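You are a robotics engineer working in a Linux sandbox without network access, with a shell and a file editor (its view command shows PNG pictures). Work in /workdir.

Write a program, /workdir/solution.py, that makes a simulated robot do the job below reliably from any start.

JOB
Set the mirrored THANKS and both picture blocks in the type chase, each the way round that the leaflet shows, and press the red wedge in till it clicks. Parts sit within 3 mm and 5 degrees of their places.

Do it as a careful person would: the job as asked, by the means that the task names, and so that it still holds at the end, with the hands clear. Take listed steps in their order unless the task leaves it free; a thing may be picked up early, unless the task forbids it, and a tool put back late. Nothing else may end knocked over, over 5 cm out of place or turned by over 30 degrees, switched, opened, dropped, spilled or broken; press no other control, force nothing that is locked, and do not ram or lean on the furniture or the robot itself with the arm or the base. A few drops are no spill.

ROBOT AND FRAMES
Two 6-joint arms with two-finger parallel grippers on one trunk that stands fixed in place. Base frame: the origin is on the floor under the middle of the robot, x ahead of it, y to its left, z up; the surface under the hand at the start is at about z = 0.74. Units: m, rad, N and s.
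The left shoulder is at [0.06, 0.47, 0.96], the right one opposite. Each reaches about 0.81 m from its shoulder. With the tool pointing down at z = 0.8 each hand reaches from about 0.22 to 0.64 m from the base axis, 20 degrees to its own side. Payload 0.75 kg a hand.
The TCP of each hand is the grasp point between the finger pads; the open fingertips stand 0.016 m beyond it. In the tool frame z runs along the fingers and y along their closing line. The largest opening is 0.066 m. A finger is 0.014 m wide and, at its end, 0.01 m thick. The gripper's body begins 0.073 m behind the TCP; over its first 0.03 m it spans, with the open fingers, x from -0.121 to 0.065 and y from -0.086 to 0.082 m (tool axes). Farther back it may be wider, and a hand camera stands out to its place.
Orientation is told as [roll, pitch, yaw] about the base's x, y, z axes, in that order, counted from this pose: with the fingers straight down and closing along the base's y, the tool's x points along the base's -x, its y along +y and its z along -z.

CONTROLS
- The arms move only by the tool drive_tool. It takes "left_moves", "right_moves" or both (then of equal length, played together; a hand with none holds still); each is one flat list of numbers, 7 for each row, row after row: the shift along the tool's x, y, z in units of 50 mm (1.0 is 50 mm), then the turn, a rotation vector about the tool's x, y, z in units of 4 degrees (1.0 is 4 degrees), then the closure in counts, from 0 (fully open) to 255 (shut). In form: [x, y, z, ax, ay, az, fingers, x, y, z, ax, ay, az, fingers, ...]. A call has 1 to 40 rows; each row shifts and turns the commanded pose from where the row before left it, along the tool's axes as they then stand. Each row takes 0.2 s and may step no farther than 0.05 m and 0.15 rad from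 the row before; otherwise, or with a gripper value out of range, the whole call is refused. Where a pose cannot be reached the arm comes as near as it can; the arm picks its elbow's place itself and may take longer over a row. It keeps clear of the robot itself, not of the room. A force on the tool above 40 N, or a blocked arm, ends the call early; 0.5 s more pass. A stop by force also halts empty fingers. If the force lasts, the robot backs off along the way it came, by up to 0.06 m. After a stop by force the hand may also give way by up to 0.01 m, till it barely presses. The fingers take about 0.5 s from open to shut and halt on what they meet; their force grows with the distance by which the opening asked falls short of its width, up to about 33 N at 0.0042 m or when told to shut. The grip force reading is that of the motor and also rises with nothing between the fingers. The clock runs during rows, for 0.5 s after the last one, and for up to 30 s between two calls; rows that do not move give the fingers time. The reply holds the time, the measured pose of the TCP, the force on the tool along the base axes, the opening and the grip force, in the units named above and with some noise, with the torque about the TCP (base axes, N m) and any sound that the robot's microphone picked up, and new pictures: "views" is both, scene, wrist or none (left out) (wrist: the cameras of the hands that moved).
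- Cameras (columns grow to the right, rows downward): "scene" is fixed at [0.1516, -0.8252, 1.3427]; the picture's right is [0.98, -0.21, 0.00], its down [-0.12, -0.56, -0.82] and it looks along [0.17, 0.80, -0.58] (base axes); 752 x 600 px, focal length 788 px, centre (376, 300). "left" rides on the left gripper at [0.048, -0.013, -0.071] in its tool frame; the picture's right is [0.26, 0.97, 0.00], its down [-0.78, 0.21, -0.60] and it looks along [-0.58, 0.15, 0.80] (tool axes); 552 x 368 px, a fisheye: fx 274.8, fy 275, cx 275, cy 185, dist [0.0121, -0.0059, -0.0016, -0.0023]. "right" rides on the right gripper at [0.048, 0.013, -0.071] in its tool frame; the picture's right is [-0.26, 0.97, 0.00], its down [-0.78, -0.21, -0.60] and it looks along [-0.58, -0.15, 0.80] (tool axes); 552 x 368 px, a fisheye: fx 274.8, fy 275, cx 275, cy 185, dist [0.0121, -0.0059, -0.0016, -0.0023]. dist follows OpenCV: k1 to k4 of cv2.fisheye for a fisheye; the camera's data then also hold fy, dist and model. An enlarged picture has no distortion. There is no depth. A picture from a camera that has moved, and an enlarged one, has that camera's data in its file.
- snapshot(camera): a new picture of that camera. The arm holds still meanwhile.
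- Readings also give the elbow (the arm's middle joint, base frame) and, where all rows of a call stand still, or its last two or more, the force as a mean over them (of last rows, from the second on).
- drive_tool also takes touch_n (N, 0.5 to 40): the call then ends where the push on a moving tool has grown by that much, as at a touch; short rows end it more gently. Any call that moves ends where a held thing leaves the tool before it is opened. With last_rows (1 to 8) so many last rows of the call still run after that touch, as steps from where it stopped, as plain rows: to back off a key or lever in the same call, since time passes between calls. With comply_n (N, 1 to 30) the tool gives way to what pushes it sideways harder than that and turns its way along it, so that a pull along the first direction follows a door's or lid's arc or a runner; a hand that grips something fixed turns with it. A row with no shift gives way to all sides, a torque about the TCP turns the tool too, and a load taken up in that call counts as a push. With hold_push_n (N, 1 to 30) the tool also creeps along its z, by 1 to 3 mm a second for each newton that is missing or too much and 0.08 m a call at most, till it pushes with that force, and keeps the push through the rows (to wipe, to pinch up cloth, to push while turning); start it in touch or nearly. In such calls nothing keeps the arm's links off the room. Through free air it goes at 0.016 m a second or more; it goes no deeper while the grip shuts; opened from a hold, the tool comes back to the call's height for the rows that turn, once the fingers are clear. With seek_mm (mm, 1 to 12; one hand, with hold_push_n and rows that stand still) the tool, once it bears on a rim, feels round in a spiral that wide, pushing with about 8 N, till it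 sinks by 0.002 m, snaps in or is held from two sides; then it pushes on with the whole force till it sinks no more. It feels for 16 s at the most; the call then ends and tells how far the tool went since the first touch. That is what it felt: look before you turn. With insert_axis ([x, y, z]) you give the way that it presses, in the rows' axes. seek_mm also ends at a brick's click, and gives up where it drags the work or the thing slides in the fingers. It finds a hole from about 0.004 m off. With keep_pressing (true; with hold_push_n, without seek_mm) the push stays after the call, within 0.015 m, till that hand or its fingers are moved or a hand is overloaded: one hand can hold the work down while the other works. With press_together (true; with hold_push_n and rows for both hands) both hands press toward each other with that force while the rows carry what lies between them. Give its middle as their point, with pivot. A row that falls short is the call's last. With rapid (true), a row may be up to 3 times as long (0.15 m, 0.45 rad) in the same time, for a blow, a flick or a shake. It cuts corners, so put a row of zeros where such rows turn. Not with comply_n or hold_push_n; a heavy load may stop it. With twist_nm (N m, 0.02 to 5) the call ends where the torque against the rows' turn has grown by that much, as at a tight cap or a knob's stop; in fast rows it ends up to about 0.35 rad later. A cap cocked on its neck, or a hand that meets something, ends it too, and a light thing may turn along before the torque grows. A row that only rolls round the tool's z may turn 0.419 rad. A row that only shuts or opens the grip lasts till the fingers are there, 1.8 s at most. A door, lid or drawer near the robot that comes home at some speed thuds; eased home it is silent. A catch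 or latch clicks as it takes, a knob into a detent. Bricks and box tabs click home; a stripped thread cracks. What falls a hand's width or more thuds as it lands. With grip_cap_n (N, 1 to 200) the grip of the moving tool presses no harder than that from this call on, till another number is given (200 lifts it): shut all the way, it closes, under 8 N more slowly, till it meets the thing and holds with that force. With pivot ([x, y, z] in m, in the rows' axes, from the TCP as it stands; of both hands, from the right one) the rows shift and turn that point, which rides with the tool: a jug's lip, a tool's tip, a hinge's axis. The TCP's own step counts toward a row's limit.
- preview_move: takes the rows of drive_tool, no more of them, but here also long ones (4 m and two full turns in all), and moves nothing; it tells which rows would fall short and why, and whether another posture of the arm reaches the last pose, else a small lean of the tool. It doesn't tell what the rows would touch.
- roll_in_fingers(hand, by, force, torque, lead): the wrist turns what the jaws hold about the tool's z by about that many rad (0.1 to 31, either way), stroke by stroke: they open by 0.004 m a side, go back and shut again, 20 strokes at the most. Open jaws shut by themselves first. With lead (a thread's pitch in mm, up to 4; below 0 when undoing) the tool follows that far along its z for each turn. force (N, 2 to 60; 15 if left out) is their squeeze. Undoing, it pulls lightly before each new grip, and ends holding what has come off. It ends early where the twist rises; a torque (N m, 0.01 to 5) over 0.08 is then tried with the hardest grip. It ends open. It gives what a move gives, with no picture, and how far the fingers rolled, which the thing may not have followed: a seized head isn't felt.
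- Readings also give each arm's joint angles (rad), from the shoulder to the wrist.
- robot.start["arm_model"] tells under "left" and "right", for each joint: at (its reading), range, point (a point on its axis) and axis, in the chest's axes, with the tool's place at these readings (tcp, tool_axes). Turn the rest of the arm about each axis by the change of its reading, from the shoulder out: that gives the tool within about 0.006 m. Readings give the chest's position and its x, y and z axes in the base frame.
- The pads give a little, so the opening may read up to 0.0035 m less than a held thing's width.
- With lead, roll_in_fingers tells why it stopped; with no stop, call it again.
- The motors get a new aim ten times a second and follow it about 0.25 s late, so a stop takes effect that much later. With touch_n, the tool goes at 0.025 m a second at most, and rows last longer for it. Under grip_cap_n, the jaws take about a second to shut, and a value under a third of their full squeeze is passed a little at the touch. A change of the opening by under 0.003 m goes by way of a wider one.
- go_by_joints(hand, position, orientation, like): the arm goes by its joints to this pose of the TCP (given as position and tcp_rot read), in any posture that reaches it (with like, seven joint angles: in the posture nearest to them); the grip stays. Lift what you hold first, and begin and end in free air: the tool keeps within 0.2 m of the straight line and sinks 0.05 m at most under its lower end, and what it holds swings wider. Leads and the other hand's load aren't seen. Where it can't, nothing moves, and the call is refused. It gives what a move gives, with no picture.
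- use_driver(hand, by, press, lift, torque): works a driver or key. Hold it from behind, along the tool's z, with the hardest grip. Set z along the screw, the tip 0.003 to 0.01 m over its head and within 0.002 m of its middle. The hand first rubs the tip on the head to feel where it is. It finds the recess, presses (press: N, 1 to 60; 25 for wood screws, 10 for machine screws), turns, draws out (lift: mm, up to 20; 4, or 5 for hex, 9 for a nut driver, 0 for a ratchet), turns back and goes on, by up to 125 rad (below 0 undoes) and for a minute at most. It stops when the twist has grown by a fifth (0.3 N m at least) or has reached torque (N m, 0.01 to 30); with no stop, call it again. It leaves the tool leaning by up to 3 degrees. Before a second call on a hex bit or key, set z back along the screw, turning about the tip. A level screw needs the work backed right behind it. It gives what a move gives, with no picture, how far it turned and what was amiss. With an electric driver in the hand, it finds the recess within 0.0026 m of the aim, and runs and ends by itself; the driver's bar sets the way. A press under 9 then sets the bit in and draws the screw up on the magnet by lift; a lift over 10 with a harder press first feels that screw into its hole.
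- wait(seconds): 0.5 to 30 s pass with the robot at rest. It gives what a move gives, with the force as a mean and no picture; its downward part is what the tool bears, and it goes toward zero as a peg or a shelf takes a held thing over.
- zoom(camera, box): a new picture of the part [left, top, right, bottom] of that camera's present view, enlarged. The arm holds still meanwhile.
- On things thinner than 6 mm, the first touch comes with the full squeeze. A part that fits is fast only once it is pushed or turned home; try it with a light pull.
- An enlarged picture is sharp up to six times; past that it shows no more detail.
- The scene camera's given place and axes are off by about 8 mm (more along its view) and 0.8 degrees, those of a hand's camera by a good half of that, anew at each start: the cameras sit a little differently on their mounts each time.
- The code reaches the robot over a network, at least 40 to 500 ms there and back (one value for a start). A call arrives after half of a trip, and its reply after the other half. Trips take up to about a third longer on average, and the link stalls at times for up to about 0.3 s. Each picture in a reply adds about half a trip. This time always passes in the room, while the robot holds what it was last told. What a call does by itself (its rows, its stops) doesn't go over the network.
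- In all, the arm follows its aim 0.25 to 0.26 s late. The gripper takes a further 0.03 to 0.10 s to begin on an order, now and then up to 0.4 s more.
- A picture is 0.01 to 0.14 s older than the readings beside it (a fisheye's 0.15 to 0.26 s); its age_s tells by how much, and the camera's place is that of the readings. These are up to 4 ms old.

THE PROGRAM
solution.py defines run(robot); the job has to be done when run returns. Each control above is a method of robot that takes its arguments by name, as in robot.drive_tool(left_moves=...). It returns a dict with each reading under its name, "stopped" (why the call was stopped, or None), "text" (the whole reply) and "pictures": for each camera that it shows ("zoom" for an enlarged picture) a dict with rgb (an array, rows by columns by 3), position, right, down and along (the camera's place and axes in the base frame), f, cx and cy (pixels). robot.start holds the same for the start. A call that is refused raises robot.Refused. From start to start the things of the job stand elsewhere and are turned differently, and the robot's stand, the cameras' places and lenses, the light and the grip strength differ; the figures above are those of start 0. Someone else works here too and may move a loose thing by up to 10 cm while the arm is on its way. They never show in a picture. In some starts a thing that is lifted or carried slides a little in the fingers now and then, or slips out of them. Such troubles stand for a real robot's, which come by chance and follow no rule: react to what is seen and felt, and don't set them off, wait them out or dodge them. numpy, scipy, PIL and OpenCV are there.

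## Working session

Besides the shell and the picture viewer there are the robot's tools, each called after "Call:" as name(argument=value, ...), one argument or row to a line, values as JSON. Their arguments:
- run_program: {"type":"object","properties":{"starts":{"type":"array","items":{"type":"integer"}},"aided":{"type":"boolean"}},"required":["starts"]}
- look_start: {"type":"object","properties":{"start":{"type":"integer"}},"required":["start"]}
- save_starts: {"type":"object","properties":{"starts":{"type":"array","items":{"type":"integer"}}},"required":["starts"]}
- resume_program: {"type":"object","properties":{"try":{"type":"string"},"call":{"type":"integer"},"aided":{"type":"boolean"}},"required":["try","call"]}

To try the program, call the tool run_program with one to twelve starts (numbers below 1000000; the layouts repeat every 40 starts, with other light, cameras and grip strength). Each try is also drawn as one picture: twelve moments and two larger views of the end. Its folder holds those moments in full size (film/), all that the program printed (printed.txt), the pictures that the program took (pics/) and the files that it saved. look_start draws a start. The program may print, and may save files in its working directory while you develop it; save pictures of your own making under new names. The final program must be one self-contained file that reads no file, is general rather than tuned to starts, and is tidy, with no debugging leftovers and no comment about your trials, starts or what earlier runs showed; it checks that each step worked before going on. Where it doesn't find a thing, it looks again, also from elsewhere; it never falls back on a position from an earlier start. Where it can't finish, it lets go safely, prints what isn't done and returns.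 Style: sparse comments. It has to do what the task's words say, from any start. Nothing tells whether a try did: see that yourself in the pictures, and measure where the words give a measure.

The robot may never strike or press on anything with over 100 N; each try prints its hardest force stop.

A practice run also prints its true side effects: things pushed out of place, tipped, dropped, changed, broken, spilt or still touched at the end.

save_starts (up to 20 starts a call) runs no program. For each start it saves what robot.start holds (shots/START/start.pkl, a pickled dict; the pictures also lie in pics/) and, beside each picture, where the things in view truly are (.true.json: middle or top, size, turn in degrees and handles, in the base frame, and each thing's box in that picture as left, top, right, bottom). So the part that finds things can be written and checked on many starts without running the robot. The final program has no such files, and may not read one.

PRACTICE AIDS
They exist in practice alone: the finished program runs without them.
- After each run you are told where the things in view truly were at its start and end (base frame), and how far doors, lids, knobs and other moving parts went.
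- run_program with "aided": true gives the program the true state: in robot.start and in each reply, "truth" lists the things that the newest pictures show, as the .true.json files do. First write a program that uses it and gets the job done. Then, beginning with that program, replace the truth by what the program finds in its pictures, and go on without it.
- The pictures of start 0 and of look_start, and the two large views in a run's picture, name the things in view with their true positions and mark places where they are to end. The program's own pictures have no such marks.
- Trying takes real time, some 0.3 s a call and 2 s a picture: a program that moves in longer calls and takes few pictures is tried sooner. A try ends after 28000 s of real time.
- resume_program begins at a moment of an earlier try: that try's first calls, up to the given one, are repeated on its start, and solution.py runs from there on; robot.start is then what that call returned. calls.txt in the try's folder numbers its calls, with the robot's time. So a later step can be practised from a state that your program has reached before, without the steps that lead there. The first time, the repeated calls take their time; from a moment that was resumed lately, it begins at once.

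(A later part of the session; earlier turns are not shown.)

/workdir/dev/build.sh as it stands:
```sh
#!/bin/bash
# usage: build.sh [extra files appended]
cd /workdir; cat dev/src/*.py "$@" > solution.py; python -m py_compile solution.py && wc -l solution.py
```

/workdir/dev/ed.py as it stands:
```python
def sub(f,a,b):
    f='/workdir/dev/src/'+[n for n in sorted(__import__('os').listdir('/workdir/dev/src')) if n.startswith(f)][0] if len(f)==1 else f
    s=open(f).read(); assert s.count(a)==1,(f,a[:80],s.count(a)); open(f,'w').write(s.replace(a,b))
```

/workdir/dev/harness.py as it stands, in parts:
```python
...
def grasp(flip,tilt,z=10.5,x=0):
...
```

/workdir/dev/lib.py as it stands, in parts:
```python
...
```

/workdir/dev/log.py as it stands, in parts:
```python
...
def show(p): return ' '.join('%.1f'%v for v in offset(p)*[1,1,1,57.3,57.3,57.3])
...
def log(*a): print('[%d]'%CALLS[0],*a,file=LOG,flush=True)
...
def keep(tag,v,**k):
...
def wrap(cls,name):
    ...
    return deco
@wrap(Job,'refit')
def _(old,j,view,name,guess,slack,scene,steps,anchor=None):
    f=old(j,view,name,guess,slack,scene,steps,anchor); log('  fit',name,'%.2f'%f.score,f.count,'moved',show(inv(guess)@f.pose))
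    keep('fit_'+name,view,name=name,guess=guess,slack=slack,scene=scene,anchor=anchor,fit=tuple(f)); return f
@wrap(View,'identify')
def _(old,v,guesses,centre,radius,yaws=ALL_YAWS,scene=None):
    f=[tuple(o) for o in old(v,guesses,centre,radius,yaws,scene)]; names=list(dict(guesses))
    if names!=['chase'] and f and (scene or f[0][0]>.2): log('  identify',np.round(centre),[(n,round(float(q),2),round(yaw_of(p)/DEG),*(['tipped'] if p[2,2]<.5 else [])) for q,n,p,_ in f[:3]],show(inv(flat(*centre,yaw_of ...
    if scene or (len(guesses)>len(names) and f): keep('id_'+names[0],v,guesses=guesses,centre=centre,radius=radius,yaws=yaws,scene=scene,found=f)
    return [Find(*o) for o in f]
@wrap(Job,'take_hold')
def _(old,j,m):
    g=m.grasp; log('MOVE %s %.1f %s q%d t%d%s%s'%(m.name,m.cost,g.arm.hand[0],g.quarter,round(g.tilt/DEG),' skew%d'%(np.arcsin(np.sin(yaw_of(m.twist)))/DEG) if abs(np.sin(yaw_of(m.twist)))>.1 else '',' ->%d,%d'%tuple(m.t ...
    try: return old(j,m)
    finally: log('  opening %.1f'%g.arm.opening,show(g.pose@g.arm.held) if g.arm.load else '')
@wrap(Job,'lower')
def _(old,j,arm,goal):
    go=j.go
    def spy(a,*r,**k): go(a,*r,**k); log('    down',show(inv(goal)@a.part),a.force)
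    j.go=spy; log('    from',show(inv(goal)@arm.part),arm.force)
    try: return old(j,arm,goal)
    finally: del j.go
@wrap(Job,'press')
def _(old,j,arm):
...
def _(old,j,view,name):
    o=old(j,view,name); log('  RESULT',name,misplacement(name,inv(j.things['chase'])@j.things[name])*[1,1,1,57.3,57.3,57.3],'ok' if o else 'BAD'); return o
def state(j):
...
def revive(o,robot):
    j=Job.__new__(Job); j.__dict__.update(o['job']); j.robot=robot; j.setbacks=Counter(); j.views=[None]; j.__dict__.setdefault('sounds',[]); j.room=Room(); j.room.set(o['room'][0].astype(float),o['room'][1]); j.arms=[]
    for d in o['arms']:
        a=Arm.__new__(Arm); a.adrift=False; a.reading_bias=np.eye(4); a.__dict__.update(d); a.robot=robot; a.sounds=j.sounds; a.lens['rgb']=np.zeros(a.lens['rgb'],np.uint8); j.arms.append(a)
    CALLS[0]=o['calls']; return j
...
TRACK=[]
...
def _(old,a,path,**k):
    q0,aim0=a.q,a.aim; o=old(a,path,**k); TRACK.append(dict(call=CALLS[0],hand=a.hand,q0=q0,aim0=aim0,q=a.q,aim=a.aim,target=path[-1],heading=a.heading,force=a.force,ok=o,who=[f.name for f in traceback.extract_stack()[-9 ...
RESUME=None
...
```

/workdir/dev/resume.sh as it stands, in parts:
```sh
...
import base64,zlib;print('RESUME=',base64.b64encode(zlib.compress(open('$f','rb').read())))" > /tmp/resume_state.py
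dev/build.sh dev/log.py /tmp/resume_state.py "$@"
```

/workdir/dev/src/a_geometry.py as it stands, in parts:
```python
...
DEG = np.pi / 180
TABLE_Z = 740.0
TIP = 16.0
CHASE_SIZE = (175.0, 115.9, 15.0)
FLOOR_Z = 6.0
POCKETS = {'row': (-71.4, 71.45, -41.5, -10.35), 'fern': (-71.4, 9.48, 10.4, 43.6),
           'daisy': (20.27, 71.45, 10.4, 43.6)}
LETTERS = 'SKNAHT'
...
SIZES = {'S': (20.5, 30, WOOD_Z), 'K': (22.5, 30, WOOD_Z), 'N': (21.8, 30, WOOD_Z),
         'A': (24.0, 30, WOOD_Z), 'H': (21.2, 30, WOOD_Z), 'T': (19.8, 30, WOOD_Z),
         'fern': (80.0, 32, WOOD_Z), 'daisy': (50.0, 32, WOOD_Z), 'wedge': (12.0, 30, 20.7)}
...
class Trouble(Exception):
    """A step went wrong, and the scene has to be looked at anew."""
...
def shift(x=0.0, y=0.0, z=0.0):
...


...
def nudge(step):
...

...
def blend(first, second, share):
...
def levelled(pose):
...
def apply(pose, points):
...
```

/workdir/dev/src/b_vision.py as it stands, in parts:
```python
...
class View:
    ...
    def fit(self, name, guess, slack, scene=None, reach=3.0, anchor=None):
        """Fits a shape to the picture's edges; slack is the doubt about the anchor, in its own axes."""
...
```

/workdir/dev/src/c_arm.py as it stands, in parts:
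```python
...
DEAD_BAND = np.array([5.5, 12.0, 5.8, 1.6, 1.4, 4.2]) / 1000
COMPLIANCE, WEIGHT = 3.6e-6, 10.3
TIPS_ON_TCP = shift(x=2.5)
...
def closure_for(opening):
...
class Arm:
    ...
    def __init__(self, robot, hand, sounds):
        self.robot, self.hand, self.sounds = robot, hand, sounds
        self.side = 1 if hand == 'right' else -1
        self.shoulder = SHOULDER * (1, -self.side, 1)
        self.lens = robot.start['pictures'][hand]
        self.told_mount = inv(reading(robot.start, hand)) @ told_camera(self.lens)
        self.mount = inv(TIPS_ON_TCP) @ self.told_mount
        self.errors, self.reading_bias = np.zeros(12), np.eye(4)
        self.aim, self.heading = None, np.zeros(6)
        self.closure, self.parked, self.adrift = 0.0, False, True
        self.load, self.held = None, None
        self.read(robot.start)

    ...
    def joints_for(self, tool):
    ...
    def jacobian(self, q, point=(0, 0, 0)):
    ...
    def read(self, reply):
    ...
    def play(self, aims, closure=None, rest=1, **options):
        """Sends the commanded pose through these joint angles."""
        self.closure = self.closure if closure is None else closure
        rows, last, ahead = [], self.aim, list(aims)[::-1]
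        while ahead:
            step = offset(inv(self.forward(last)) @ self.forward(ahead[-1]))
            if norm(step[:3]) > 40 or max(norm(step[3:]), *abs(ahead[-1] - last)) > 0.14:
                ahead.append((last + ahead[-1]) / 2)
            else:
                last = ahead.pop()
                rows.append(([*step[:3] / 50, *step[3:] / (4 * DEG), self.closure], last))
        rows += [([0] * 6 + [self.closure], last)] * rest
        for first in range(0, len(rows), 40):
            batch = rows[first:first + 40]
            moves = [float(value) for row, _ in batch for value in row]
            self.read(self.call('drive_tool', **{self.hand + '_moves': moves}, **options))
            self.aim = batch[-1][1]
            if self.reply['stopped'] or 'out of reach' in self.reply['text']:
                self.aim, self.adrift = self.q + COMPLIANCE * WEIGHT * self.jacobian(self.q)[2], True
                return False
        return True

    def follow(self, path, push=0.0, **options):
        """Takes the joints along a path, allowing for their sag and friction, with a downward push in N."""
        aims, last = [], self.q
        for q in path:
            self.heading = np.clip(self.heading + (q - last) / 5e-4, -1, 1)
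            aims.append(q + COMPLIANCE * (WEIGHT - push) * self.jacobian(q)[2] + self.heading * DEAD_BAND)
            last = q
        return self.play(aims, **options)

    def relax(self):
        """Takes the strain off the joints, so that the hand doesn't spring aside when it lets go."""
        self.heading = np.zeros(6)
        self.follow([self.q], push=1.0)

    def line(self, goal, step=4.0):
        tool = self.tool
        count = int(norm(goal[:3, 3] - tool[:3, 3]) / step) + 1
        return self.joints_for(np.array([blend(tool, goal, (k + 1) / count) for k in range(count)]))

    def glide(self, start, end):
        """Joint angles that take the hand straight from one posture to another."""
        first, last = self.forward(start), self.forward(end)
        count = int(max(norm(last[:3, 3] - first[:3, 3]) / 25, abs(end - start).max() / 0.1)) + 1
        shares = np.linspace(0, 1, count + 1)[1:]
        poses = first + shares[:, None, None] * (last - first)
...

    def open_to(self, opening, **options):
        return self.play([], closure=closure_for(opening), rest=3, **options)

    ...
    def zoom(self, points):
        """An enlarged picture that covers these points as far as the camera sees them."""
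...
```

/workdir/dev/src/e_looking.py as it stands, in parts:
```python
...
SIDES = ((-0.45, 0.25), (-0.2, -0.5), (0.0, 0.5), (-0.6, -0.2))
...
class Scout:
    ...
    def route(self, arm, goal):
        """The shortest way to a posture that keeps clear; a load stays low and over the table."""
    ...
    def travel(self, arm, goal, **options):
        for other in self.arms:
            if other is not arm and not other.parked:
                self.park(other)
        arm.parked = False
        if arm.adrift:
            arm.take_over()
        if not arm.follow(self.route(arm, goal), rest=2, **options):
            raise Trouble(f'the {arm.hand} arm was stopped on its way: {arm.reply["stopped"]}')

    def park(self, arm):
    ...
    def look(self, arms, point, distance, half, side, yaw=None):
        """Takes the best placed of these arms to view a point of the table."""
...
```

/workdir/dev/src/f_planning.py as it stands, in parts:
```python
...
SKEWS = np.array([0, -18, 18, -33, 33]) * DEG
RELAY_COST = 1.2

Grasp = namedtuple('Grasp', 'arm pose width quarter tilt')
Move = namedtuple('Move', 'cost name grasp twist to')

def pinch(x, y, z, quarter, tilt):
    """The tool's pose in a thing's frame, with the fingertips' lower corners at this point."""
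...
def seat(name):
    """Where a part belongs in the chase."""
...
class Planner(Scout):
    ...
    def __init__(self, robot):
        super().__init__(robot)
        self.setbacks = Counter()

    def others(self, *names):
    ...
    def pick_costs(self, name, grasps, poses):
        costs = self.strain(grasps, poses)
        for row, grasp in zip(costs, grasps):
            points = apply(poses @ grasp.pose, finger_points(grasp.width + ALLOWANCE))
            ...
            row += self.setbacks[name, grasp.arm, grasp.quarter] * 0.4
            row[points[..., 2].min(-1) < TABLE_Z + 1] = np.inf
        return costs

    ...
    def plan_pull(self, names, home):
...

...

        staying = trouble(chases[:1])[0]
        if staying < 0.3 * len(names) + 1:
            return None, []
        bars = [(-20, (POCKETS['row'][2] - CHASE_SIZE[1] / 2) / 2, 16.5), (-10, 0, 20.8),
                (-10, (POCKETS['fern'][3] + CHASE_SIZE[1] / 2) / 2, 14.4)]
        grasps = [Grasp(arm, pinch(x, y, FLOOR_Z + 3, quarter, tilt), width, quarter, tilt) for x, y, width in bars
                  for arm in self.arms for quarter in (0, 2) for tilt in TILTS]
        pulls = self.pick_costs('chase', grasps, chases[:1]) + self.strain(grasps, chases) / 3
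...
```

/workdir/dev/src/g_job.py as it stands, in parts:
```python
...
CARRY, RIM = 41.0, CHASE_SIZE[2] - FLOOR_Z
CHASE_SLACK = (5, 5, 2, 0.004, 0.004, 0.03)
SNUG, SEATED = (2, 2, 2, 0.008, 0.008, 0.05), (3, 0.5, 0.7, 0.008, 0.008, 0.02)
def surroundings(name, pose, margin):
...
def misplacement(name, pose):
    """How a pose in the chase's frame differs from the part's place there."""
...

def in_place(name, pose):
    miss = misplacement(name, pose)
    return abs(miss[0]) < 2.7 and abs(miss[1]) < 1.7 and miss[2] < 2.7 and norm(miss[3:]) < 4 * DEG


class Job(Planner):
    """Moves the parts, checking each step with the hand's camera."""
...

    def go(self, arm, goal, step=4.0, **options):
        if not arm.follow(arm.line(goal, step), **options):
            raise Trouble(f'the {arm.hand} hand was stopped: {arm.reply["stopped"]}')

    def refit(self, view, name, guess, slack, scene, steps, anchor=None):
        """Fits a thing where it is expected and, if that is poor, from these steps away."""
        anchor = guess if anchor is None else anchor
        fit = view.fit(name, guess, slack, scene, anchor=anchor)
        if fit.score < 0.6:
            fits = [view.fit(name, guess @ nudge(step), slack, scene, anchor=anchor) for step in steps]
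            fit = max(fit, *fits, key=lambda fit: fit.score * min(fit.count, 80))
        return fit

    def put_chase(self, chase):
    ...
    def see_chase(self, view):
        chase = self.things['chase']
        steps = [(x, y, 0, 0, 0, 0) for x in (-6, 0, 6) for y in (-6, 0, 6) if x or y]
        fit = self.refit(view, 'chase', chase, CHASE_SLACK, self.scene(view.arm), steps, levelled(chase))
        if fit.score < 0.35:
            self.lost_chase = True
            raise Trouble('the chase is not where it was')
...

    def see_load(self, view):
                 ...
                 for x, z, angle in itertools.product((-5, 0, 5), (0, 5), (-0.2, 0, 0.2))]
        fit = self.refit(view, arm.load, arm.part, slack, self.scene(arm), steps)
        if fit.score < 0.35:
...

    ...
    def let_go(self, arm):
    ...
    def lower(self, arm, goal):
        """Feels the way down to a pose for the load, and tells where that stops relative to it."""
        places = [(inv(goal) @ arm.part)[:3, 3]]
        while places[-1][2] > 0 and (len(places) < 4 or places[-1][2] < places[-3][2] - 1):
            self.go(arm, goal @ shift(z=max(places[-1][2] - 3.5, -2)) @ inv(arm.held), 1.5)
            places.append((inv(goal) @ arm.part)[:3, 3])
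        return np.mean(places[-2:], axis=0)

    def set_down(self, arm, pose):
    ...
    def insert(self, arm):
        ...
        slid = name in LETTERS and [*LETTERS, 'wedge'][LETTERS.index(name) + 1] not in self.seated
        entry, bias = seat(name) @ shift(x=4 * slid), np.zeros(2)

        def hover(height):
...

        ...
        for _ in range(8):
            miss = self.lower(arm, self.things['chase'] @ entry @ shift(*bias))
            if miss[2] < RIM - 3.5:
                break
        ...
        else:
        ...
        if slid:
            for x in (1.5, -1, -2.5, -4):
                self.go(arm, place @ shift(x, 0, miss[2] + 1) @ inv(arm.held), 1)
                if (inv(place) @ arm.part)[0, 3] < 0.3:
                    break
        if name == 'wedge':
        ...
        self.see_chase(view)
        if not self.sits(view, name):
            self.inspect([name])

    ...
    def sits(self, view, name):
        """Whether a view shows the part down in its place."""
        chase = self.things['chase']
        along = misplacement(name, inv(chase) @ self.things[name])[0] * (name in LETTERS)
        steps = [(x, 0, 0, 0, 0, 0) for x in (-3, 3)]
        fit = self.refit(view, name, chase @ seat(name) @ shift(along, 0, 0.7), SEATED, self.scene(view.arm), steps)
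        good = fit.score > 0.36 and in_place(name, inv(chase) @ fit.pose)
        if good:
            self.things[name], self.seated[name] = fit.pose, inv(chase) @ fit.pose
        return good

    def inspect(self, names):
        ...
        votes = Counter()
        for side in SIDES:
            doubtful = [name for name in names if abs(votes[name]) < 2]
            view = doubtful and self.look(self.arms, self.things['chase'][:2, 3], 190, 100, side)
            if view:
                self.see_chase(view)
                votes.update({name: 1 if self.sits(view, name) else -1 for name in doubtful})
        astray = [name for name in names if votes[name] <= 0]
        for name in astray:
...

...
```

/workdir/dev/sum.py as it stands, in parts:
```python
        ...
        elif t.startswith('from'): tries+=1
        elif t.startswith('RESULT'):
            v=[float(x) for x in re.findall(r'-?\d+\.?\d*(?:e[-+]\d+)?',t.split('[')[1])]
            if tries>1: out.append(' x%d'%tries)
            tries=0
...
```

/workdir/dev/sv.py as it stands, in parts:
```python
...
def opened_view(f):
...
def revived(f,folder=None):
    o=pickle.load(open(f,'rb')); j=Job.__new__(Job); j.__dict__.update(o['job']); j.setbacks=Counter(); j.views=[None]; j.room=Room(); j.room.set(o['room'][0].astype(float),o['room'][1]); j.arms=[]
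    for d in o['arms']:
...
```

View /workdir/v/m.png

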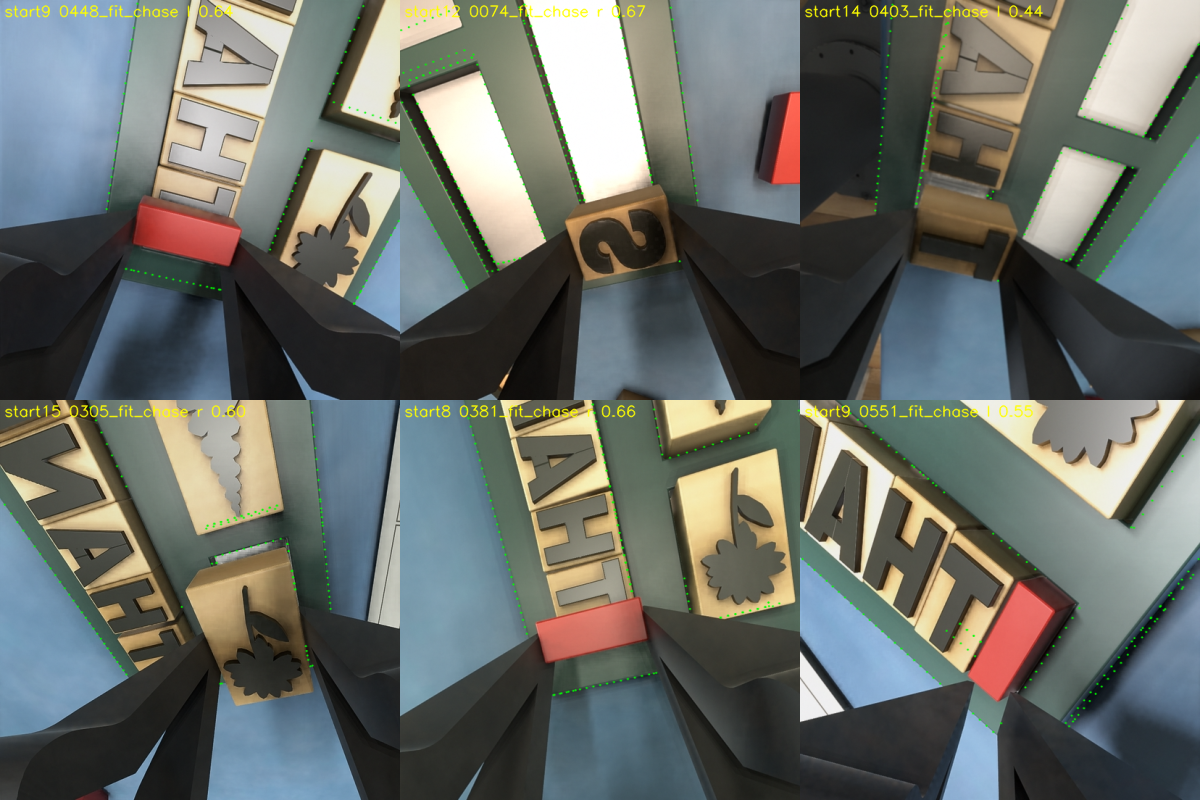

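```bash
cd /workdir && cat > dev/c15.py <<'E'
exec(open('/workdir/dev/sv.py').read())
from multiprocessing import Pool
fs=sorted(glob.glob('runs/02[56]*/d/*fit_chase.pkl'))
SL=(5,5,3,.012,.012,.03)
def one(f):
    o=opened_view(f); v=o['v']; g=o['guess']; sc=o['scene']
    seated=[n for n in SIZES if n in sc and in_place(n,inv(g)@sc[n])]
    def fitted(x,y):
        h=g@shift(x,y); return v.fit('chase',h,SL,{**sc,**{n:h@inv(g)@sc[n] for n in seated}},anchor=o['anchor'])
    a=fitted(0,0)
    if a.worst>=0.4: return None
    r=[a]+[fitted(x,y) for x,y in [(x,0) for x in(-4,4,-8,8,-13,13,-18,18)]+[(x,y) for x in(-6,0,6) for y in(-6,6)]]
    seen=[];out=''
    for x in sorted(r,key=lambda x:-x.score*x.worst):
        d=(inv(g)@x.pose)[:3,3]
        if not any(norm(d-s)<1 for s in seen) and len(seen)<3: seen.append(d); out+=' | %.2f %.2f %d (%.1f %.1f)'%(x.score,x.worst,x.count,*d[:2])
    return f[5:-14]+' first %.2f %.2f (%.1f) logged %.1f'%(a.score,a.worst,(inv(g)@a.pose)[0,3],(inv(g)@o['fit'][0])[0,3])+out
with Pool(2) as p:
    for x in p.map(one,fs):
        if x: print(x)
E
time python dev/c15.py
```

```text
025_start1/d/0071 first 0.19 0.03 (-2.2) logged -2.3 | 0.71 0.67 474 (-2.4 5.0) | 0.52 0.05 478 (3.4 5.1) | 0.17 0.03 478 (-2.2 0.7)
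025_start1/d/0413 first 0.59 0.31 (0.2) logged -4.3 | 0.64 0.50 103 (-0.2 0.7) | 0.46 0.21 138 (-18.0 0.7) | 0.46 0.16 137 (-13.2 0.6)
025_start1/d/0415 first 0.62 0.07 (0.3) logged 0.3 | 0.88 0.81 82 (4.5 -0.3) | 0.72 0.46 64 (-4.3 -0.6) | 0.56 0.29 108 (-20.6 -0.6)
025_start1/d/0432 first 0.49 0.06 (-0.0) logged 4.5 | 0.77 0.70 128 (4.0 0.7) | 0.76 0.65 103 (4.4 0.2) | 0.53 0.27 125 (0.2 0.2)
025_start12/d/0074 first 0.67 0.09 (1.6) logged 1.7 | 0.77 0.65 322 (-2.8 1.7) | 0.68 0.19 320 (-0.6 1.7) | 0.68 0.19 321 (-4.2 1.7)
025_start12/d/0076 first 0.63 0.03 (-0.0) logged -0.0 | 0.74 0.64 285 (-4.6 -0.2) | 0.63 0.08 277 (1.7 -0.2) | 0.23 0.10 238 (-4.6 7.6)
025_start12/d/0089 first 0.61 0.03 (-0.1) logged -0.9 | 0.77 0.74 276 (-4.4 -0.2) | 0.60 0.17 253 (11.0 -0.2) | 0.59 0.09 294 (-0.5 -0.1)
025_start21/d/0098 first 0.51 0.02 (0.0) logged 6.0 | 0.73 0.62 311 (6.0 -0.9) | 0.53 0.25 316 (-10.1 -0.7) | 0.35 0.13 322 (6.0 -2.9)
025_start3/d/0240 first 0.51 0.37 (0.1) logged -0.5 | 0.54 0.37 187 (0.1 -0.1) | 0.39 0.24 190 (16.1 -0.1) | 0.34 0.24 229 (0.2 -0.4)
026_start10/d/0237 first 0.46 0.04 (-0.0) logged -3.0 | 0.89 0.84 182 (-3.0 -0.9) | 0.49 0.48 257 (13.1 -0.8) | 0.48 0.23 151 (-18.4 -0.8)
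026_start10/d/0337 first 0.51 0.30 (-1.6) logged 2.3 | 0.62 0.53 132 (2.2 2.9) | 0.60 0.50 114 (-1.6 2.8) | 0.55 0.37 160 (0.8 2.8)
026_start13/d/0231 first 0.52 0.26 (-1.2) logged -1.9 | 0.54 0.39 308 (-3.3 0.2) | 0.51 0.33 347 (-0.4 0.2) | 0.39 0.15 238 (-17.2 0.2)
026_start13/d/0233 first 0.62 0.38 (0.0) logged -0.0 | 0.62 0.38 283 (0.1 0.0) | 0.41 0.25 288 (-0.2 0.8) | 0.31 0.18 321 (-0.8 -0.2)
026_start13/d/0248 first 0.55 0.38 (0.0) logged 0.0 | 0.60 0.41 303 (0.0 0.4) | 0.42 0.28 302 (-0.2 1.5) | 0.26 0.14 382 (-0.5 -0.1)
026_start14/d/0135 first 0.54 0.34 (0.4) logged 1.2 | 0.60 0.50 480 (1.3 -0.4) | 0.56 0.40 451 (0.5 -0.8) | 0.40 0.11 398 (16.1 -0.7)
026_start14/d/0275 first 0.49 0.38 (1.2) logged 0.8 | 0.50 0.39 371 (1.2 -0.8) | 0.49 0.35 358 (0.0 -2.3) | 0.35 0.15 411 (-4.8 -0.7)
026_start14/d/0277 first 0.51 0.31 (-0.7) logged -1.2 | 0.57 0.55 317 (-1.3 0.5) | 0.50 0.37 344 (-0.7 -0.2) | 0.50 0.14 303 (2.6 0.5)
026_start14/d/0403 first 0.47 0.24 (-0.1) logged -0.2 | 0.50 0.33 233 (-0.1 -2.9) | 0.48 0.24 233 (-0.1 -2.0) | 0.56 0.21 226 (0.0 -0.6)
026_start14/d/0405 first 0.52 0.39 (0.1) logged -0.1 | 0.51 0.43 165 (0.1 -0.5) | 0.44 0.33 215 (-0.9 -1.2) | 0.23 0.08 164 (0.1 -4.6)
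026_start14/d/0430 first 0.62 0.35 (-1.4) logged -0.2 | 0.64 0.45 114 (-0.4 0.3) | 0.62 0.35 115 (-1.4 0.3) | 0.42 0.20 131 (9.3 0.2)
026_start15/d/0305 first 0.62 0.29 (2.4) logged 2.5 | 0.82 0.71 99 (2.4 -0.4) | 0.83 0.28 90 (0.1 -0.4) | 0.55 0.25 138 (-13.7 -0.3)
026_start2/d/0294 first 0.57 0.34 (-0.2) logged -0.9 | 0.80 0.73 131 (-1.0 0.3) | 0.57 0.34 168 (-0.2 0.1) | 0.56 0.22 152 (-10.2 0.2)
026_start5/d/0090 first 0.13 0.08 (-1.2) logged -2.3 | 0.18 0.13 548 (-12.0 2.6) | 0.16 0.09 513 (-2.3 3.5) | 0.13 0.08 519 (-1.1 2.9)
026_start5/d/0107 first 0.03 0.02 (-2.5) logged -3.0 | 0.03 0.03 451 (-1.5 -5.3) | 0.03 0.03 456 (-3.6 -4.9) | 0.03 0.02 454 (-2.5 -0.7)
026_start5/d/0124 first 0.03 0.01 (0.8) logged 1.0 | 0.52 0.09 460 (1.3 4.5) | 0.51 0.09 485 (-3.8 4.5) | 0.50 0.03 468 (0.1 4.5)
026_start5/d/0134 first 0.60 0.19 (0.6) logged 0.6 | 0.72 0.66 258 (-16.0 0.2) | 0.60 0.21 222 (0.7 0.2)
026_start5/d/0136 first 0.63 0.17 (-0.9) logged -1.4 | 0.73 0.66 282 (-16.8 0.0) | 0.60 0.23 258 (-11.4 0.0) | 0.64 0.18 200 (-1.1 -0.0)
026_start5/d/0147 first 0.61 0.14 (0.6) logged 0.7 | 0.76 0.67 358 (-15.2 0.4) | 0.62 0.14 290 (0.6 0.4) | 0.11 0.11 303 (0.2 -1.5)
026_start5/d/0159 first 0.57 0.10 (-0.1) logged 0.2 | 0.74 0.70 342 (-15.8 -0.3) | 0.59 0.15 399 (-5.3 -0.3) | 0.56 0.11 301 (13.0 -0.4)
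026_start5/d/0161 first 0.52 0.09 (-0.1) logged -0.2 | 0.71 0.65 315 (-16.1 0.2) | 0.54 0.15 298 (-5.7 0.1) | 0.52 0.09 283 (-0.1 0.1)
026_start5/d/0170 first 0.59 0.10 (-0.0) logged -5.0 | 0.72 0.62 317 (-15.7 -0.0) | 0.61 0.16 300 (-5.2 -0.0) | 0.59 0.10 293 (-0.0 -0.0)
026_start5/d/0177 first 0.64 0.16 (-0.3) logged 0.1 | 0.71 0.60 287 (-10.8 0.1) | 0.61 0.20 284 (-0.3 0.1) | 0.53 0.03 312 (2.9 0.2)
026_start5/d/0182 first 0.64 0.15 (-0.5) logged -0.5 | 0.75 0.64 345 (-11.0 0.3) | 0.60 0.19 333 (-0.5 0.2) | 0.61 0.09 313 (14.8 0.2)
026_start5/d/0187 first 0.60 0.15 (-0.1) logged -0.1 | 0.75 0.59 338 (-10.5 -0.1) | 0.61 0.19 340 (-0.1 -0.1) | 0.55 0.06 340 (2.5 -0.1)
026_start5/d/0207 first 0.59 0.15 (0.3) logged 0.2 | 0.74 0.65 365 (-10.1 -0.0) | 0.60 0.18 363 (0.3 -0.1) | 0.55 0.05 367 (1.8 -0.0)
026_start5/d/0217 first 0.59 0.20 (0.1) logged -0.0 | 0.78 0.71 320 (-10.7 0.2) | 0.60 0.24 309 (0.1 0.1) | 0.52 0.10 387 (4.7 0.2)
026_start5/d/0219 first 0.60 0.21 (0.1) logged -10.6 | 0.76 0.69 264 (-10.6 -0.1) | 0.63 0.26 259 (0.1 -0.1) | 0.56 0.11 269 (4.6 -0.1)
026_start5/d/0356 first 0.85 0.08 (-0.0) logged 0.3 | 0.85 0.72 187 (-2.6 -0.2) | 0.76 0.35 188 (-0.5 -0.3) | 0.22 0.15 184 (-3.4 6.9)
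026_start5/d/0372 first 0.53 0.12 (2.7) logged 4.4 | 0.54 0.33 338 (4.4 0.8) | 0.49 0.30 351 (1.6 0.6) | 0.52 0.15 345 (2.7 0.7)
026_start5/d/0392 first 0.48 0.24 (1.1) logged 1.3 | 0.52 0.33 335 (4.1 0.8) | 0.50 0.30 375 (1.3 0.7) | 0.36 0.14 285 (17.9 1.2)
026_start8/d/0282 first 0.56 0.34 (-0.4) logged 0.5 | 0.58 0.42 189 (-0.4 0.0) | 0.24 0.10 188 (-0.8 7.5) | 0.16 0.01 146 (-0.9 0.0)
026_start8/d/0297 first 0.60 0.33 (-0.6) logged -0.0 | 0.61 0.34 193 (-0.6 0.1) | 0.51 0.20 194 (9.3 0.0) | 0.20 0.08 199 (-1.0 7.4)
026_start9/d/0393 first 0.76 0.28 (-0.2) logged -0.2 | 0.90 0.75 63 (-0.1 -0.6) | 0.58 0.48 126 (-10.2 -0.6) | 0.58 0.38 114 (-0.7 -0.9)
026_start9/d/0395 first 0.67 0.31 (0.3) logged 0.2 | 0.84 0.60 73 (0.3 0.1) | 0.70 0.65 113 (-9.9 0.1) | 0.69 0.50 91 (-0.6 -0.1)
026_start9/d/0446 first 0.49 0.29 (-1.8) logged -2.0 | 0.62 0.50 125 (3.3 -1.3) | 0.51 0.35 159 (-0.2 -1.4) | 0.49 0.29 130 (-1.8 -1.4)
026_start9/d/0448 first 0.64 0.06 (0.0) logged 0.0 | 0.77 0.55 101 (4.9 -0.5) | 0.56 0.40 136 (-18.2 -0.6) | 0.38 0.15 87 (5.1 -6.2)
026_start9/d/0453 first 0.67 0.06 (-0.1) logged -0.2 | 0.82 0.49 89 (5.2 -0.0) | 0.56 0.38 141 (-18.4 -0.0) | 0.66 0.28 95 (-7.9 -0.0)
026_start9/d/0458 first 0.63 0.07 (0.2) logged 0.2 | 0.77 0.51 99 (5.3 0.1) | 0.55 0.38 142 (-18.0 0.0) | 0.60 0.27 103 (-7.5 0.1)
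026_start9/d/0463 first 0.58 0.07 (-0.0) logged 5.1 | 0.70 0.49 105 (5.0 -0.1) | 0.50 0.39 152 (-18.2 -0.1) | 0.56 0.26 112 (-8.0 -0.1)
026_start9/d/0551 first 0.54 0.34 (0.3) logged 0.3 | 0.62 0.47 120 (0.3 -0.5) | 0.57 0.42 145 (-1.6 -0.5) | 0.29 0.23 113 (0.1 7.2)
real	2m34.066s
user	4m52.001s
sys	0m3.996s
```

```bash
cd /workdir && for s in 6 8 9 10 14 15; do echo start $s; grep -B1 'BAD' runs/026_start$s/log.txt | grep -v '^--' | cut -c1-120; done
```

```text
start 6
[347]   fit S 0.29 118 moved 0.8 -0.2 -0.3 0.0 0.0 -0.0
[347]   RESULT S [-1.38 -0.02  0.7   0.01 -0.04  0.  ] BAD
start 8
[430]   fit wedge 0.00 0 moved -0.0 -0.0 0.0 0.0 -0.0 0.0
[430]   RESULT wedge [-0.   -0.01  0.77 -0.    0.   -0.03] BAD
start 9
[543]   fit T 0.00 0 moved 0.0 0.0 0.0 -0.0 -0.0 -0.0
[543]   RESULT T [ 0.38 -0.14  0.92 -0.02 -0.    0.34] BAD
[543]   fit wedge 0.00 0 moved 0.0 0.0 -0.0 -0.0 -0.0 -0.0
[543]   RESULT wedge [-0.29 -0.43  0.77  0.12 -0.02  0.05] BAD
[545]   fit T 0.00 0 moved -0.0 -0.0 -0.0 0.0 -0.0 -0.0
[545]   RESULT T [ 0.38 -0.14  0.92 -0.02 -0.    0.34] BAD
start 10
[318]   fit T 0.62 74 moved 0.6 -0.0 -0.0 -0.0 0.0 0.3
[318]   RESULT T [ 2.21  0.1   0.65 -0.04  0.06  0.05] BAD
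start 14
[265]   fit N 0.51 178 moved 2.8 -0.1 -0.0 0.0 -0.0 0.1
[265]   RESULT N [ 0.58  1.36 10.9   0.38 -0.79 -0.01] BAD
[267]   fit N 0.46 160 moved 2.7 -0.1 -0.2 0.0 -0.0 -0.4
[267]   RESULT N [ 0.53  0.38 10.99  0.38 -0.81 -0.13] BAD
[273]   fit N 0.57 170 moved 0.8 -0.1 -0.2 0.0 0.1 0.2
[273]   RESULT N [ 2.34 -0.04  0.86 -0.01 -0.06 -0.09] BAD
start 15
[357]   fit wedge 0.00 0 moved 0.0 0.0 0.0 -0.0 0.0 0.0
[357]   RESULT wedge [ 0.54 -0.33  0.78  0.09 -0.    0.37] BAD
```

```bash
cd /workdir && cp -r dev/src dev/src_old4 && python - <<'E'
exec(open('dev/ed.py').read())
# --- trim
sub('c',"self.aim, self.heading = None, np.zeros(6)","self.aim, self.heading, self.trim = None, np.zeros(6), np.zeros(6)")
sub('c','''        aims, last = [], self.q
        for q in path:
            self.heading = np.clip(self.heading + (q - last) / 5e-4, -1, 1)
            aims.append(q + COMPLIANCE * (WEIGHT - push) * self.jacobian(q)[2] + self.heading * DEAD_BAND)
            last = q
        return self.play(aims, **options)
''','''        aims, last = [], self.q
        for q in path:
            self.heading = np.clip(self.heading + (q - last) / 5e-4, -1, 1)
            aims.append(q + COMPLIANCE * (WEIGHT - push) * self.jacobian(q)[2] + self.heading * DEAD_BAND + self.trim)
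            last = q
        self.play(aims, **options)
        if not push:
            self.trim = np.clip(self.trim + 0.4 * (last - self.q), -TRIM_LIMIT, TRIM_LIMIT)

    def go(self, goal, step=4.0, **options):
        """Takes the hand straight to a pose, by this many mm a row."""
        tool = self.tool
        count = int(norm(goal[:3, 3] - tool[:3, 3]) / step) + 1
        self.follow(self.joints_for(np.array([blend(tool, goal, (k + 1) / count) for k in range(count)])), **options)

    def reach(self, goal, **options):
        """Goes to a pose in free air, and tries again if it ends well off."""
        for _ in range(3):
            self.go(goal, **options)
            if norm(apply(inv(goal) @ self.tool, (0, 0, TIP)) - (0, 0, TIP)) < 2.2:
                break
''')
sub('c','''        self.heading = np.zeros(6)
        self.follow([self.q], push=1.0)

    def line(self, goal, step=4.0):
        tool = self.tool
        count = int(norm(goal[:3, 3] - tool[:3, 3]) / step) + 1
        return self.joints_for(np.array([blend(tool, goal, (k + 1) / count) for k in range(count)]))
''','''        self.heading, self.trim = np.zeros(6), np.zeros(6)
        self.follow([self.q], push=1.0)
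''')
sub('c',"COMPLIANCE, WEIGHT = 3.6e-6, 10.3","TRIM_LIMIT = np.array([8, 12, 15, 15, 20, 15]) / 1000\nCOMPLIANCE, WEIGHT = 3.6e-6, 10.3")
sub('c','''                self.aim, self.adrift = self.q + COMPLIANCE * WEIGHT * self.jacobian(self.q)[2], True
                return False
        return True
''','''                self.aim, self.adrift = self.q + COMPLIANCE * WEIGHT * self.jacobian(self.q)[2], True
                raise Trouble(f'the {self.hand} arm stopped: {self.reply["stopped"] or "out of reach"}')
''')
sub('c','''    def open_to(self, opening, **options):
        return self.play([], closure=closure_for(opening), rest=3, **options)''','''    def open_to(self, opening):
        self.play([], closure=closure_for(opening), rest=3)''')
sub('e','''        if not arm.follow(self.route(arm, goal), rest=2, **options):
            raise Trouble(f'the {arm.hand} arm was stopped on its way: {arm.reply["stopped"]}')
''','''        arm.trim /= 2
        arm.follow(self.route(arm, goal), rest=2, **options)
''')
E
grep -n "self.go(\|arm.follow\|arm.play\|\.line(" dev/src/*.py; grep -h "REPLY" runs/02[3-8]*/log.txt | sed 's/^\[[0-9]*\] *//' | cut -c1-200 | sed 's/[0-9.]\+/N/g' | sort | uniq -c | sort -rn | head
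```

```text
dev/src/c_arm.py:149:            self.go(goal, **options)
dev/src/e_looking.py:55:        arm.follow(self.route(arm, goal), rest=2, **options)
dev/src/e_looking.py:60:        arm.follow(self.route(arm, arm.joints_for(shift(260, -470 * arm.side, SURVEY_Z) @ DOWN)))
dev/src/g_job.py:42:        if not arm.follow(arm.line(goal, step), **options):
dev/src/g_job.py:105:        self.go(arm, shift(z=17) @ pose @ grasp.pose, 8)
dev/src/g_job.py:106:        self.go(arm, pose @ grasp.pose)
dev/src/g_job.py:108:        arm.play([])
dev/src/g_job.py:122:            self.go(arm, shift(*2.5 * chase[:3, 0]) @ arm.tool, 1)
dev/src/g_job.py:123:        self.go(arm, shift(z=max(TABLE_Z + CARRY - bottom, 0)) @ arm.tool, 8)
dev/src/g_job.py:131:        self.go(arm, above, 6, rest=2)
dev/src/g_job.py:137:            self.go(arm, goal @ shift(z=max(places[-1][2] - 3.5, -2)) @ inv(arm.held), 1.5)
dev/src/g_job.py:146:        self.go(arm, shift(z=6) @ pose @ inv(arm.held))
dev/src/g_job.py:155:            self.go(arm, shift(*step) @ arm.tool, 5)
dev/src/g_job.py:167:            self.go(arm, self.things['chase'] @ entry @ shift(*bias, height) @ inv(arm.held), rest=2)
dev/src/g_job.py:189:                self.go(arm, place @ shift(x, 0, miss[2] + 1) @ inv(arm.held), 1)
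dev/src/g_job.py:203:            arm.follow([arm.q], push=push, rest=2)
dev/src/g_job.py:215:            self.go(arm, shift(z=height) @ self.things['chase'] @ top, 2)
dev/src/g_job.py:219:        self.go(arm, shift(z=HOVER) @ arm.tool, 6)
     12 REPLY None {'heard': 'snap'}
      1 REPLY stopped in row N (right hand): the held thing left the tool; the commanded pose is now the measured one {}
      1 REPLY stopped in row N (left hand): the force on the tool passed its limit at N N (the readings are from after the stop); the commanded pose is now the measured one {}
      1 REPLY None {'heard': 'snap'} clock: N
      1 REPLY None {'heard': 'pop'} clock: N
      1 REPLY None {'heard': 'pop'}
```

```bash
cd /workdir && python - <<'E'
exec(open('dev/ed.py').read())
import re
f='dev/src/g_job.py'; s=open(f).read()
s=s.replace('''    def go(self, arm, goal, step=4.0, **options):
        if not arm.follow(arm.line(goal, step), **options):
            raise Trouble(f'the {arm.hand} hand was stopped: {arm.reply["stopped"]}')

''','')
s=s.replace('self.go(arm, ','arm.go(')
open(f,'w').write(s)
sub('g',"CHASE_SLACK = (5, 5, 2, 0.004, 0.004, 0.03)","CHASE_SLACK = (5, 5, 3, 0.012, 0.012, 0.03)")
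sub('g','''        chase = self.things['chase']
        steps = [(x, y, 0, 0, 0, 0) for x in (-6, 0, 6) for y in (-6, 0, 6) if x or y]
        fit = self.refit(view, 'chase', chase, CHASE_SLACK, self.scene(view.arm), steps, levelled(chase))
        if fit.score < 0.35:
''','''        """Fits the chase where it is expected and, as long as that is poor, from ever farther off."""
        chase, fits = self.things['chase'], []
        for steps in ([(0, 0)], [(-4, 0), (4, 0), (0, -4), (0, 4)], itertools.product((-15, -9, 9, 15), (-4, 0, 4))):
            for step in steps:
                self.put_chase(chase @ shift(*step))
                scene = self.scene(view.arm)
                fits.append(view.fit('chase', scene['chase'], CHASE_SLACK, scene, anchor=levelled(chase)))
            fit = max(fits, key=lambda fit: fit.score * fit.worst)
            if fit.worst > (0.45 if len(fits) == 1 else 0.3):
                break
        if fit.score < 0.35 or fit.worst < 0.22:
            self.put_chase(chase)
''')
sub('g','''    def refit(self, view, name, guess, slack, scene, steps, anchor=None):
        """Fits a thing where it is expected and, if that is poor, from these steps away."""
        anchor = guess if anchor is None else anchor
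        fit = view.fit(name, guess, slack, scene, anchor=anchor)
        if fit.score < 0.6:
            fits = [view.fit(name, guess @ nudge(step), slack, scene, anchor=anchor) for step in steps]
''','''    def refit(self, view, name, guess, slack, steps):
        """Fits a part where it is expected and, if that is poor, from these steps away."""
        scene = self.scene(view.arm)
        fit = view.fit(name, guess, slack, scene)
        if fit.score < 0.6:
            fits = [view.fit(name, guess @ nudge(step), slack, scene, anchor=guess) for step in steps]
''')
sub('g',"arm.part, slack, self.scene(arm), steps)","arm.part, slack, steps)")
sub('g','''        arm.go(shift(z=17) @ pose @ grasp.pose, 8)
        arm.go(pose @ grasp.pose)
''','''        arm.reach(shift(z=17) @ pose @ grasp.pose, step=8)
        arm.reach(pose @ grasp.pose)
''')
sub('g','''        places = [(inv(goal) @ arm.part)[:3, 3]]
        while places[-1][2] > 0 and (len(places) < 4 or places[-1][2] < places[-3][2] - 1):
            arm.go(goal @ shift(z=max(places[-1][2] - 3.5, -2)) @ inv(arm.held), 1.5)
            places.append((inv(goal) @ arm.part)[:3, 3])
        return np.mean(places[-2:], axis=0)
''','''        places, trim = [(inv(goal) @ arm.part)[:3, 3]], arm.trim
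        while places[-1][2] > 0 and (len(places) < 4 or places[-1][2] < places[-3][2] - 1):
            arm.go(goal @ shift(z=max(places[-1][2] - 3, -2)) @ inv(arm.held), 1.5)
            places.append((inv(goal) @ arm.part)[:3, 3])
        arm.trim = trim
        return places[-1]

    def feel_in(self, arm, goal):
        """Lowers the load into a pocket; if it bears on the rim, slides it about there till it sinks."""
        place = first = self.lower(arm, goal)
        sweeps = [(0, 1), (0, -1), (1, 0), (-1, 0), (0, 1), (0, -1)][:6 if arm.load in POCKETS else 2]
        for sweep in np.multiply(sweeps, np.where(first[:2] > 0, -2.5, 2.5)):
            if not RIM - 3.5 < place[2] < RIM + 3:
                break
            arm.go(goal @ shift(*sweep, place[2]) @ inv(arm.held), 0.7, push=4)
            place = (inv(goal) @ arm.part)[:3, 3]
            if place[2] < first[2] - 1.5:
                place = first = self.lower(arm, goal @ shift(*place[:2] / 2))
        return first
''')
sub('g','''            arm.go(shift(*step) @ arm.tool, 5)
            self.put_chase(shift(*step) @ self.things['chase'])
            self.let_go(arm)
            self.see_chase(arm.zoom(surroundings('chase', self.things['chase'], 5)))
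''','''            start, lead, self.lost_chase = arm.tool, np.zeros(2), True
            for _ in range(5):
                arm.go(shift(*step + lead) @ start, 5)
                short = step - (arm.tool - start)[:2, 3]
                if norm(short) < 4:
                    break
                lead = np.clip(lead + 0.7 * short, -30, 30)
            self.put_chase(shift(*step - short) @ self.things['chase'])
            self.let_go(arm)
''')
sub('g','''        entry, bias = seat(name) @ shift(x=4 * slid), np.zeros(2)
''','''        spare = max([0] + [misplacement(letter, self.seated[letter])[0] for letter in LETTERS if letter in self.seated][-1:])
        entry, bias = seat(name) @ shift(x=(4 + spare) * slid + spare / 2 * (name == 'wedge')), np.zeros(2)
''')
sub('g','''            miss = self.lower(arm, self.things['chase'] @ entry @ shift(*bias))
''','''            miss = self.feel_in(arm, self.things['chase'] @ entry @ shift(*bias))
''')
sub('g','''            for x in (1.5, -1, -2.5, -4):
                arm.go(place @ shift(x, 0, miss[2] + 1) @ inv(arm.held), 1)
                if (inv(place) @ arm.part)[0, 3] < 0.3:
''','''            for x in (1.5, -1, -2, -3):
                arm.go(place @ shift(x, 0, min(miss[2] + 1, 4)) @ inv(arm.held), 1)
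                if (inv(place) @ arm.part)[0, 3] < 0:
''')
sub('g','''def in_place(name, pose):
    miss = misplacement(name, pose)
    return abs(miss[0]) < 2.7 and abs(miss[1]) < 1.7 and miss[2] < 2.7 and norm(miss[3:]) < 4 * DEG


''','')
sub('g','''        """Whether a view shows the part down in its place."""
''','''        """1 if a view shows the part down in its place, -1 if it shows otherwise, 0 if it can't tell."""
''')
sub('g','''shift(along, 0, 0.7), SEATED, self.scene(view.arm), steps)
        good = fit.score > 0.36 and in_place(name, inv(chase) @ fit.pose)
        if good:
            self.things[name], self.seated[name] = fit.pose, inv(chase) @ fit.pose
        return good
''','''shift(along, 0, 0.7), SEATED, steps)
        if fit.count < 25:
            return 0
        miss = misplacement(name, inv(chase) @ fit.pose)
        play = 2.7 if 'wedge' in self.seated else 4.5
        if fit.score < 0.36 or not -2.7 < miss[0] < play or abs(miss[1:3]).max() > 2 or norm(miss[3:]) > 4 * DEG:
            return -1
        self.things[name], self.seated[name] = fit.pose, inv(chase) @ fit.pose
        return 1
''')
sub('g',"        if not self.sits(view, name):\n","        if self.sits(view, name) < 1:\n")
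sub('g','''        for side in SIDES:
            doubtful = [name for name in names if abs(votes[name]) < 2]
            view = doubtful and self.look(self.arms, self.things['chase'][:2, 3], 190, 100, side)
            if view:
                self.see_chase(view)
                votes.update({name: 1 if self.sits(view, name) else -1 for name in doubtful})
''','''        for side in SIDES + SIDES[:2]:
            doubtful = [name for name in names if abs(votes[name]) < 2]
            if not doubtful:
                break
            middle = np.mean([seat(name)[:3, 3] for name in doubtful], axis=0) * 0.7
            view = self.look(self.arms, apply(self.things['chase'], middle), 190, 100, side)
            if view:
                self.see_chase(view)
                votes.update({name: self.sits(view, name) for name in doubtful})
''')
# dev logging
sub('dev/log.py','''@wrap(Job,'refit')
def _(old,j,view,name,guess,slack,scene,steps,anchor=None):
    f=old(j,view,name,guess,slack,scene,steps,anchor); log('  fit',name,'%.2f'%f.score,f.count,'moved',show(inv(guess)@f.pose))
    keep('fit_'+name,view,name=name,guess=guess,slack=slack,scene=scene,anchor=anchor,fit=tuple(f)); return f
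''','''@wrap(Job,'refit')
def _(old,j,view,name,guess,slack,steps):
    f=old(j,view,name,guess,slack,steps); log('  fit',name,'%.2f'%f.score,f.count,'moved',show(inv(guess)@f.pose))
    keep('fit_'+name,view,name=name,guess=guess,slack=slack,scene=j.scene(view.arm),anchor=None,fit=tuple(f)); return f
@wrap(Job,'see_chase')
def _(old,j,view):
    guess,scene,fits,fit=j.things['chase'],j.scene(view.arm),[],view.fit
    def spy(*a,**k): fits.append(fit(*a,**k)); return fits[-1]
    view.fit=spy
    try: old(j,view)
    finally:
        del view.fit; f=max(fits,key=lambda f:f.score*f.worst); log('  fit chase %.2f %.2f'%(f.score,f.worst),f.count,'n%d'%len(fits),'moved',show(inv(guess)@f.pose))
        keep('fit_chase',view,name='chase',guess=guess,slack=CHASE_SLACK,scene=scene,anchor=levelled(guess),fit=tuple(f))
''')
sub('dev/log.py','''@wrap(Job,'lower')
def _(old,j,arm,goal):
    go=j.go
    def spy(a,*r,**k): go(a,*r,**k); log('    down',show(inv(goal)@a.part),a.force)
    j.go=spy; log('    from',show(inv(goal)@arm.part),arm.force)
    try: return old(j,arm,goal)
    finally: del j.go
''','''@wrap(Job,'feel_in')
def _(old,j,arm,goal):
    go=arm.go
    def spy(*r,**k): go(*r,**k); log('    sweep' if k.get('push') else '    down',show(inv(goal)@arm.part),arm.force)
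    arm.go=spy; log('    from',show(inv(goal)@arm.part),arm.force,'bias',(inv(j.things['chase']@seat(arm.load))@goal)[:2,3])
    try: return old(j,arm,goal)
    finally: del arm.go
''')
sub('dev/log.py',"'ok' if o else 'BAD')","('unseen','ok','BAD')[o])")
sub('dev/log.py',"q0,aim0=a.q,a.aim; o=old(a,path,**k); TRACK","q0,aim0=a.q,a.aim; o=old(a,path,**k) or True; TRACK")
sub('dev/log.py',"a.adrift=False;","a.adrift=False; a.trim=np.zeros(6);")
sub('dev/sum.py',"        elif t.startswith('RESULT'):","        elif t.startswith('sweep'): out.append('~')\n        elif t.startswith('RESULT'):")
sub('dev/sum.py',"""' x%d'%tries)""","""'x%d'%tries)""")
E
grep -n "in_place" dev/src/*; sed -n '/def pull/,/def press(/p' dev/src/g_job.py
```

```text
    def pull(self, move):
        arm, step = move.grasp.arm, (move.to - self.things['chase'])[:2, 3]
        if self.take_hold(move):
            start, lead, self.lost_chase = arm.tool, np.zeros(2), True
            for _ in range(5):
                arm.go(shift(*step + lead) @ start, 5)
                short = step - (arm.tool - start)[:2, 3]
                if norm(short) < 4:
                    break
                lead = np.clip(lead + 0.7 * short, -30, 30)
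            self.put_chase(shift(*step - short) @ self.things['chase'])
            self.let_go(arm)

    def insert(self, arm):
        """Lowers the load into its pocket; a letter goes in a little to the side and is slid home."""
        name = arm.load
        slid = name in LETTERS and [*LETTERS, 'wedge'][LETTERS.index(name) + 1] not in self.seated
        spare = max([0] + [misplacement(letter, self.seated[letter])[0] for letter in LETTERS if letter in self.seated][-1:])
        entry, bias = seat(name) @ shift(x=(4 + spare) * slid + spare / 2 * (name == 'wedge')), np.zeros(2)

        def hover(height):
            arm.go(self.things['chase'] @ entry @ shift(*bias, height) @ inv(arm.held), rest=2)
            view = arm.zoom(surroundings(name, arm.part, 32))
            self.see_load(view)
            self.see_chase(view)

        miss = misplacement(name, inv(self.things['chase']) @ arm.part)
        if norm(miss[:2]) > 6 or norm(miss[3:]) > 0.2:
            self.lift(arm)
            self.travel(arm, arm.joints_for(self.things['chase'] @ entry @ shift(z=CARRY - FLOOR_Z) @ inv(arm.held)))
            hover(CARRY - FLOOR_Z - 5)
            hover(RIM + 6)
        for _ in range(8):
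            miss = self.feel_in(arm, self.things['chase'] @ entry @ shift(*bias))
            if miss[2] < RIM - 3.5:
                break
            bias = np.clip(bias - 0.4 * (miss[:2] + bias), -1.5, 1.5)
            hover(RIM + 6)
        else:
            raise Trouble(f'the {name} does not go into its pocket')
        place = self.things['chase'] @ seat(name)
        if slid:
            for x in (1.5, -1, -2, -3):
                arm.go(place @ shift(x, 0, min(miss[2] + 1, 4)) @ inv(arm.held), 1)
                if (inv(place) @ arm.part)[0, 3] < 0:
                    break
        if name == 'wedge':
            self.press(arm)
        self.let_go(arm)
        view = arm.zoom(surroundings(name, self.things[name], 40))
        self.see_chase(view)
        if self.sits(view, name) < 1:
            self.inspect([name])

    def press(self, arm):
```

```bash
cd /workdir && python - <<'E'
exec(open('dev/ed.py').read())
sub('f','''        bars = [(-20, (POCKETS['row'][2] - CHASE_SIZE[1] / 2) / 2, 16.5), (-10, 0, 20.8),
                (-10, (POCKETS['fern'][3] + CHASE_SIZE[1] / 2) / 2, 14.4)]
        grasps = [Grasp(arm, pinch(x, y, FLOOR_Z + 3, quarter, tilt), width, quarter, tilt) for x, y, width in bars
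''','''        grasps = [Grasp(arm, pinch(x, y, FLOOR_Z + 3, quarter, tilt), width, quarter, tilt) for x, y, width in BARS
''')
sub('f',"RELAY_COST = 1.2\n","RELAY_COST = 1.2\n# Places (x, y, width) at which the chase can be gripped.\nBARS = ((-20, -49.7, 16.5), (-10, 0, 20.8), (-10, 50.8, 14.4), (45, 50.8, 14.4))\n")
sub('f',"            row[points[..., 2].min(-1) < TABLE_Z + 1] = np.inf\n","            row[(points[..., 2].min(-1) < TABLE_Z + 1) | (name == 'chase') & (room < 0)] = np.inf\n")
sub('f',"        if staying < 0.3 * len(names) + 1:\n","        if staying < 0.3 * len(names) + 1 or self.pulls == 4:\n")
sub('f',"        self.setbacks = Counter()\n","        self.setbacks, self.pulls = Counter(), 0\n")
sub('g',"            start, lead, self.lost_chase = arm.tool, np.zeros(2), True\n","            start, lead = arm.tool, np.zeros(2)\n            self.pulls, self.lost_chase = self.pulls + 1, True\n")
sub('dev/log.py',"j.views=[None]; j.__dict__","j.views=[None]; j.__dict__.setdefault('pulls',0); j.__dict__")
sub('dev/sv.py',"j.views=[None];","j.views=[None]; j.__dict__.setdefault('pulls',0);")
E
dev/build.sh dev/log.py
```

```text
1629 solution.py
```

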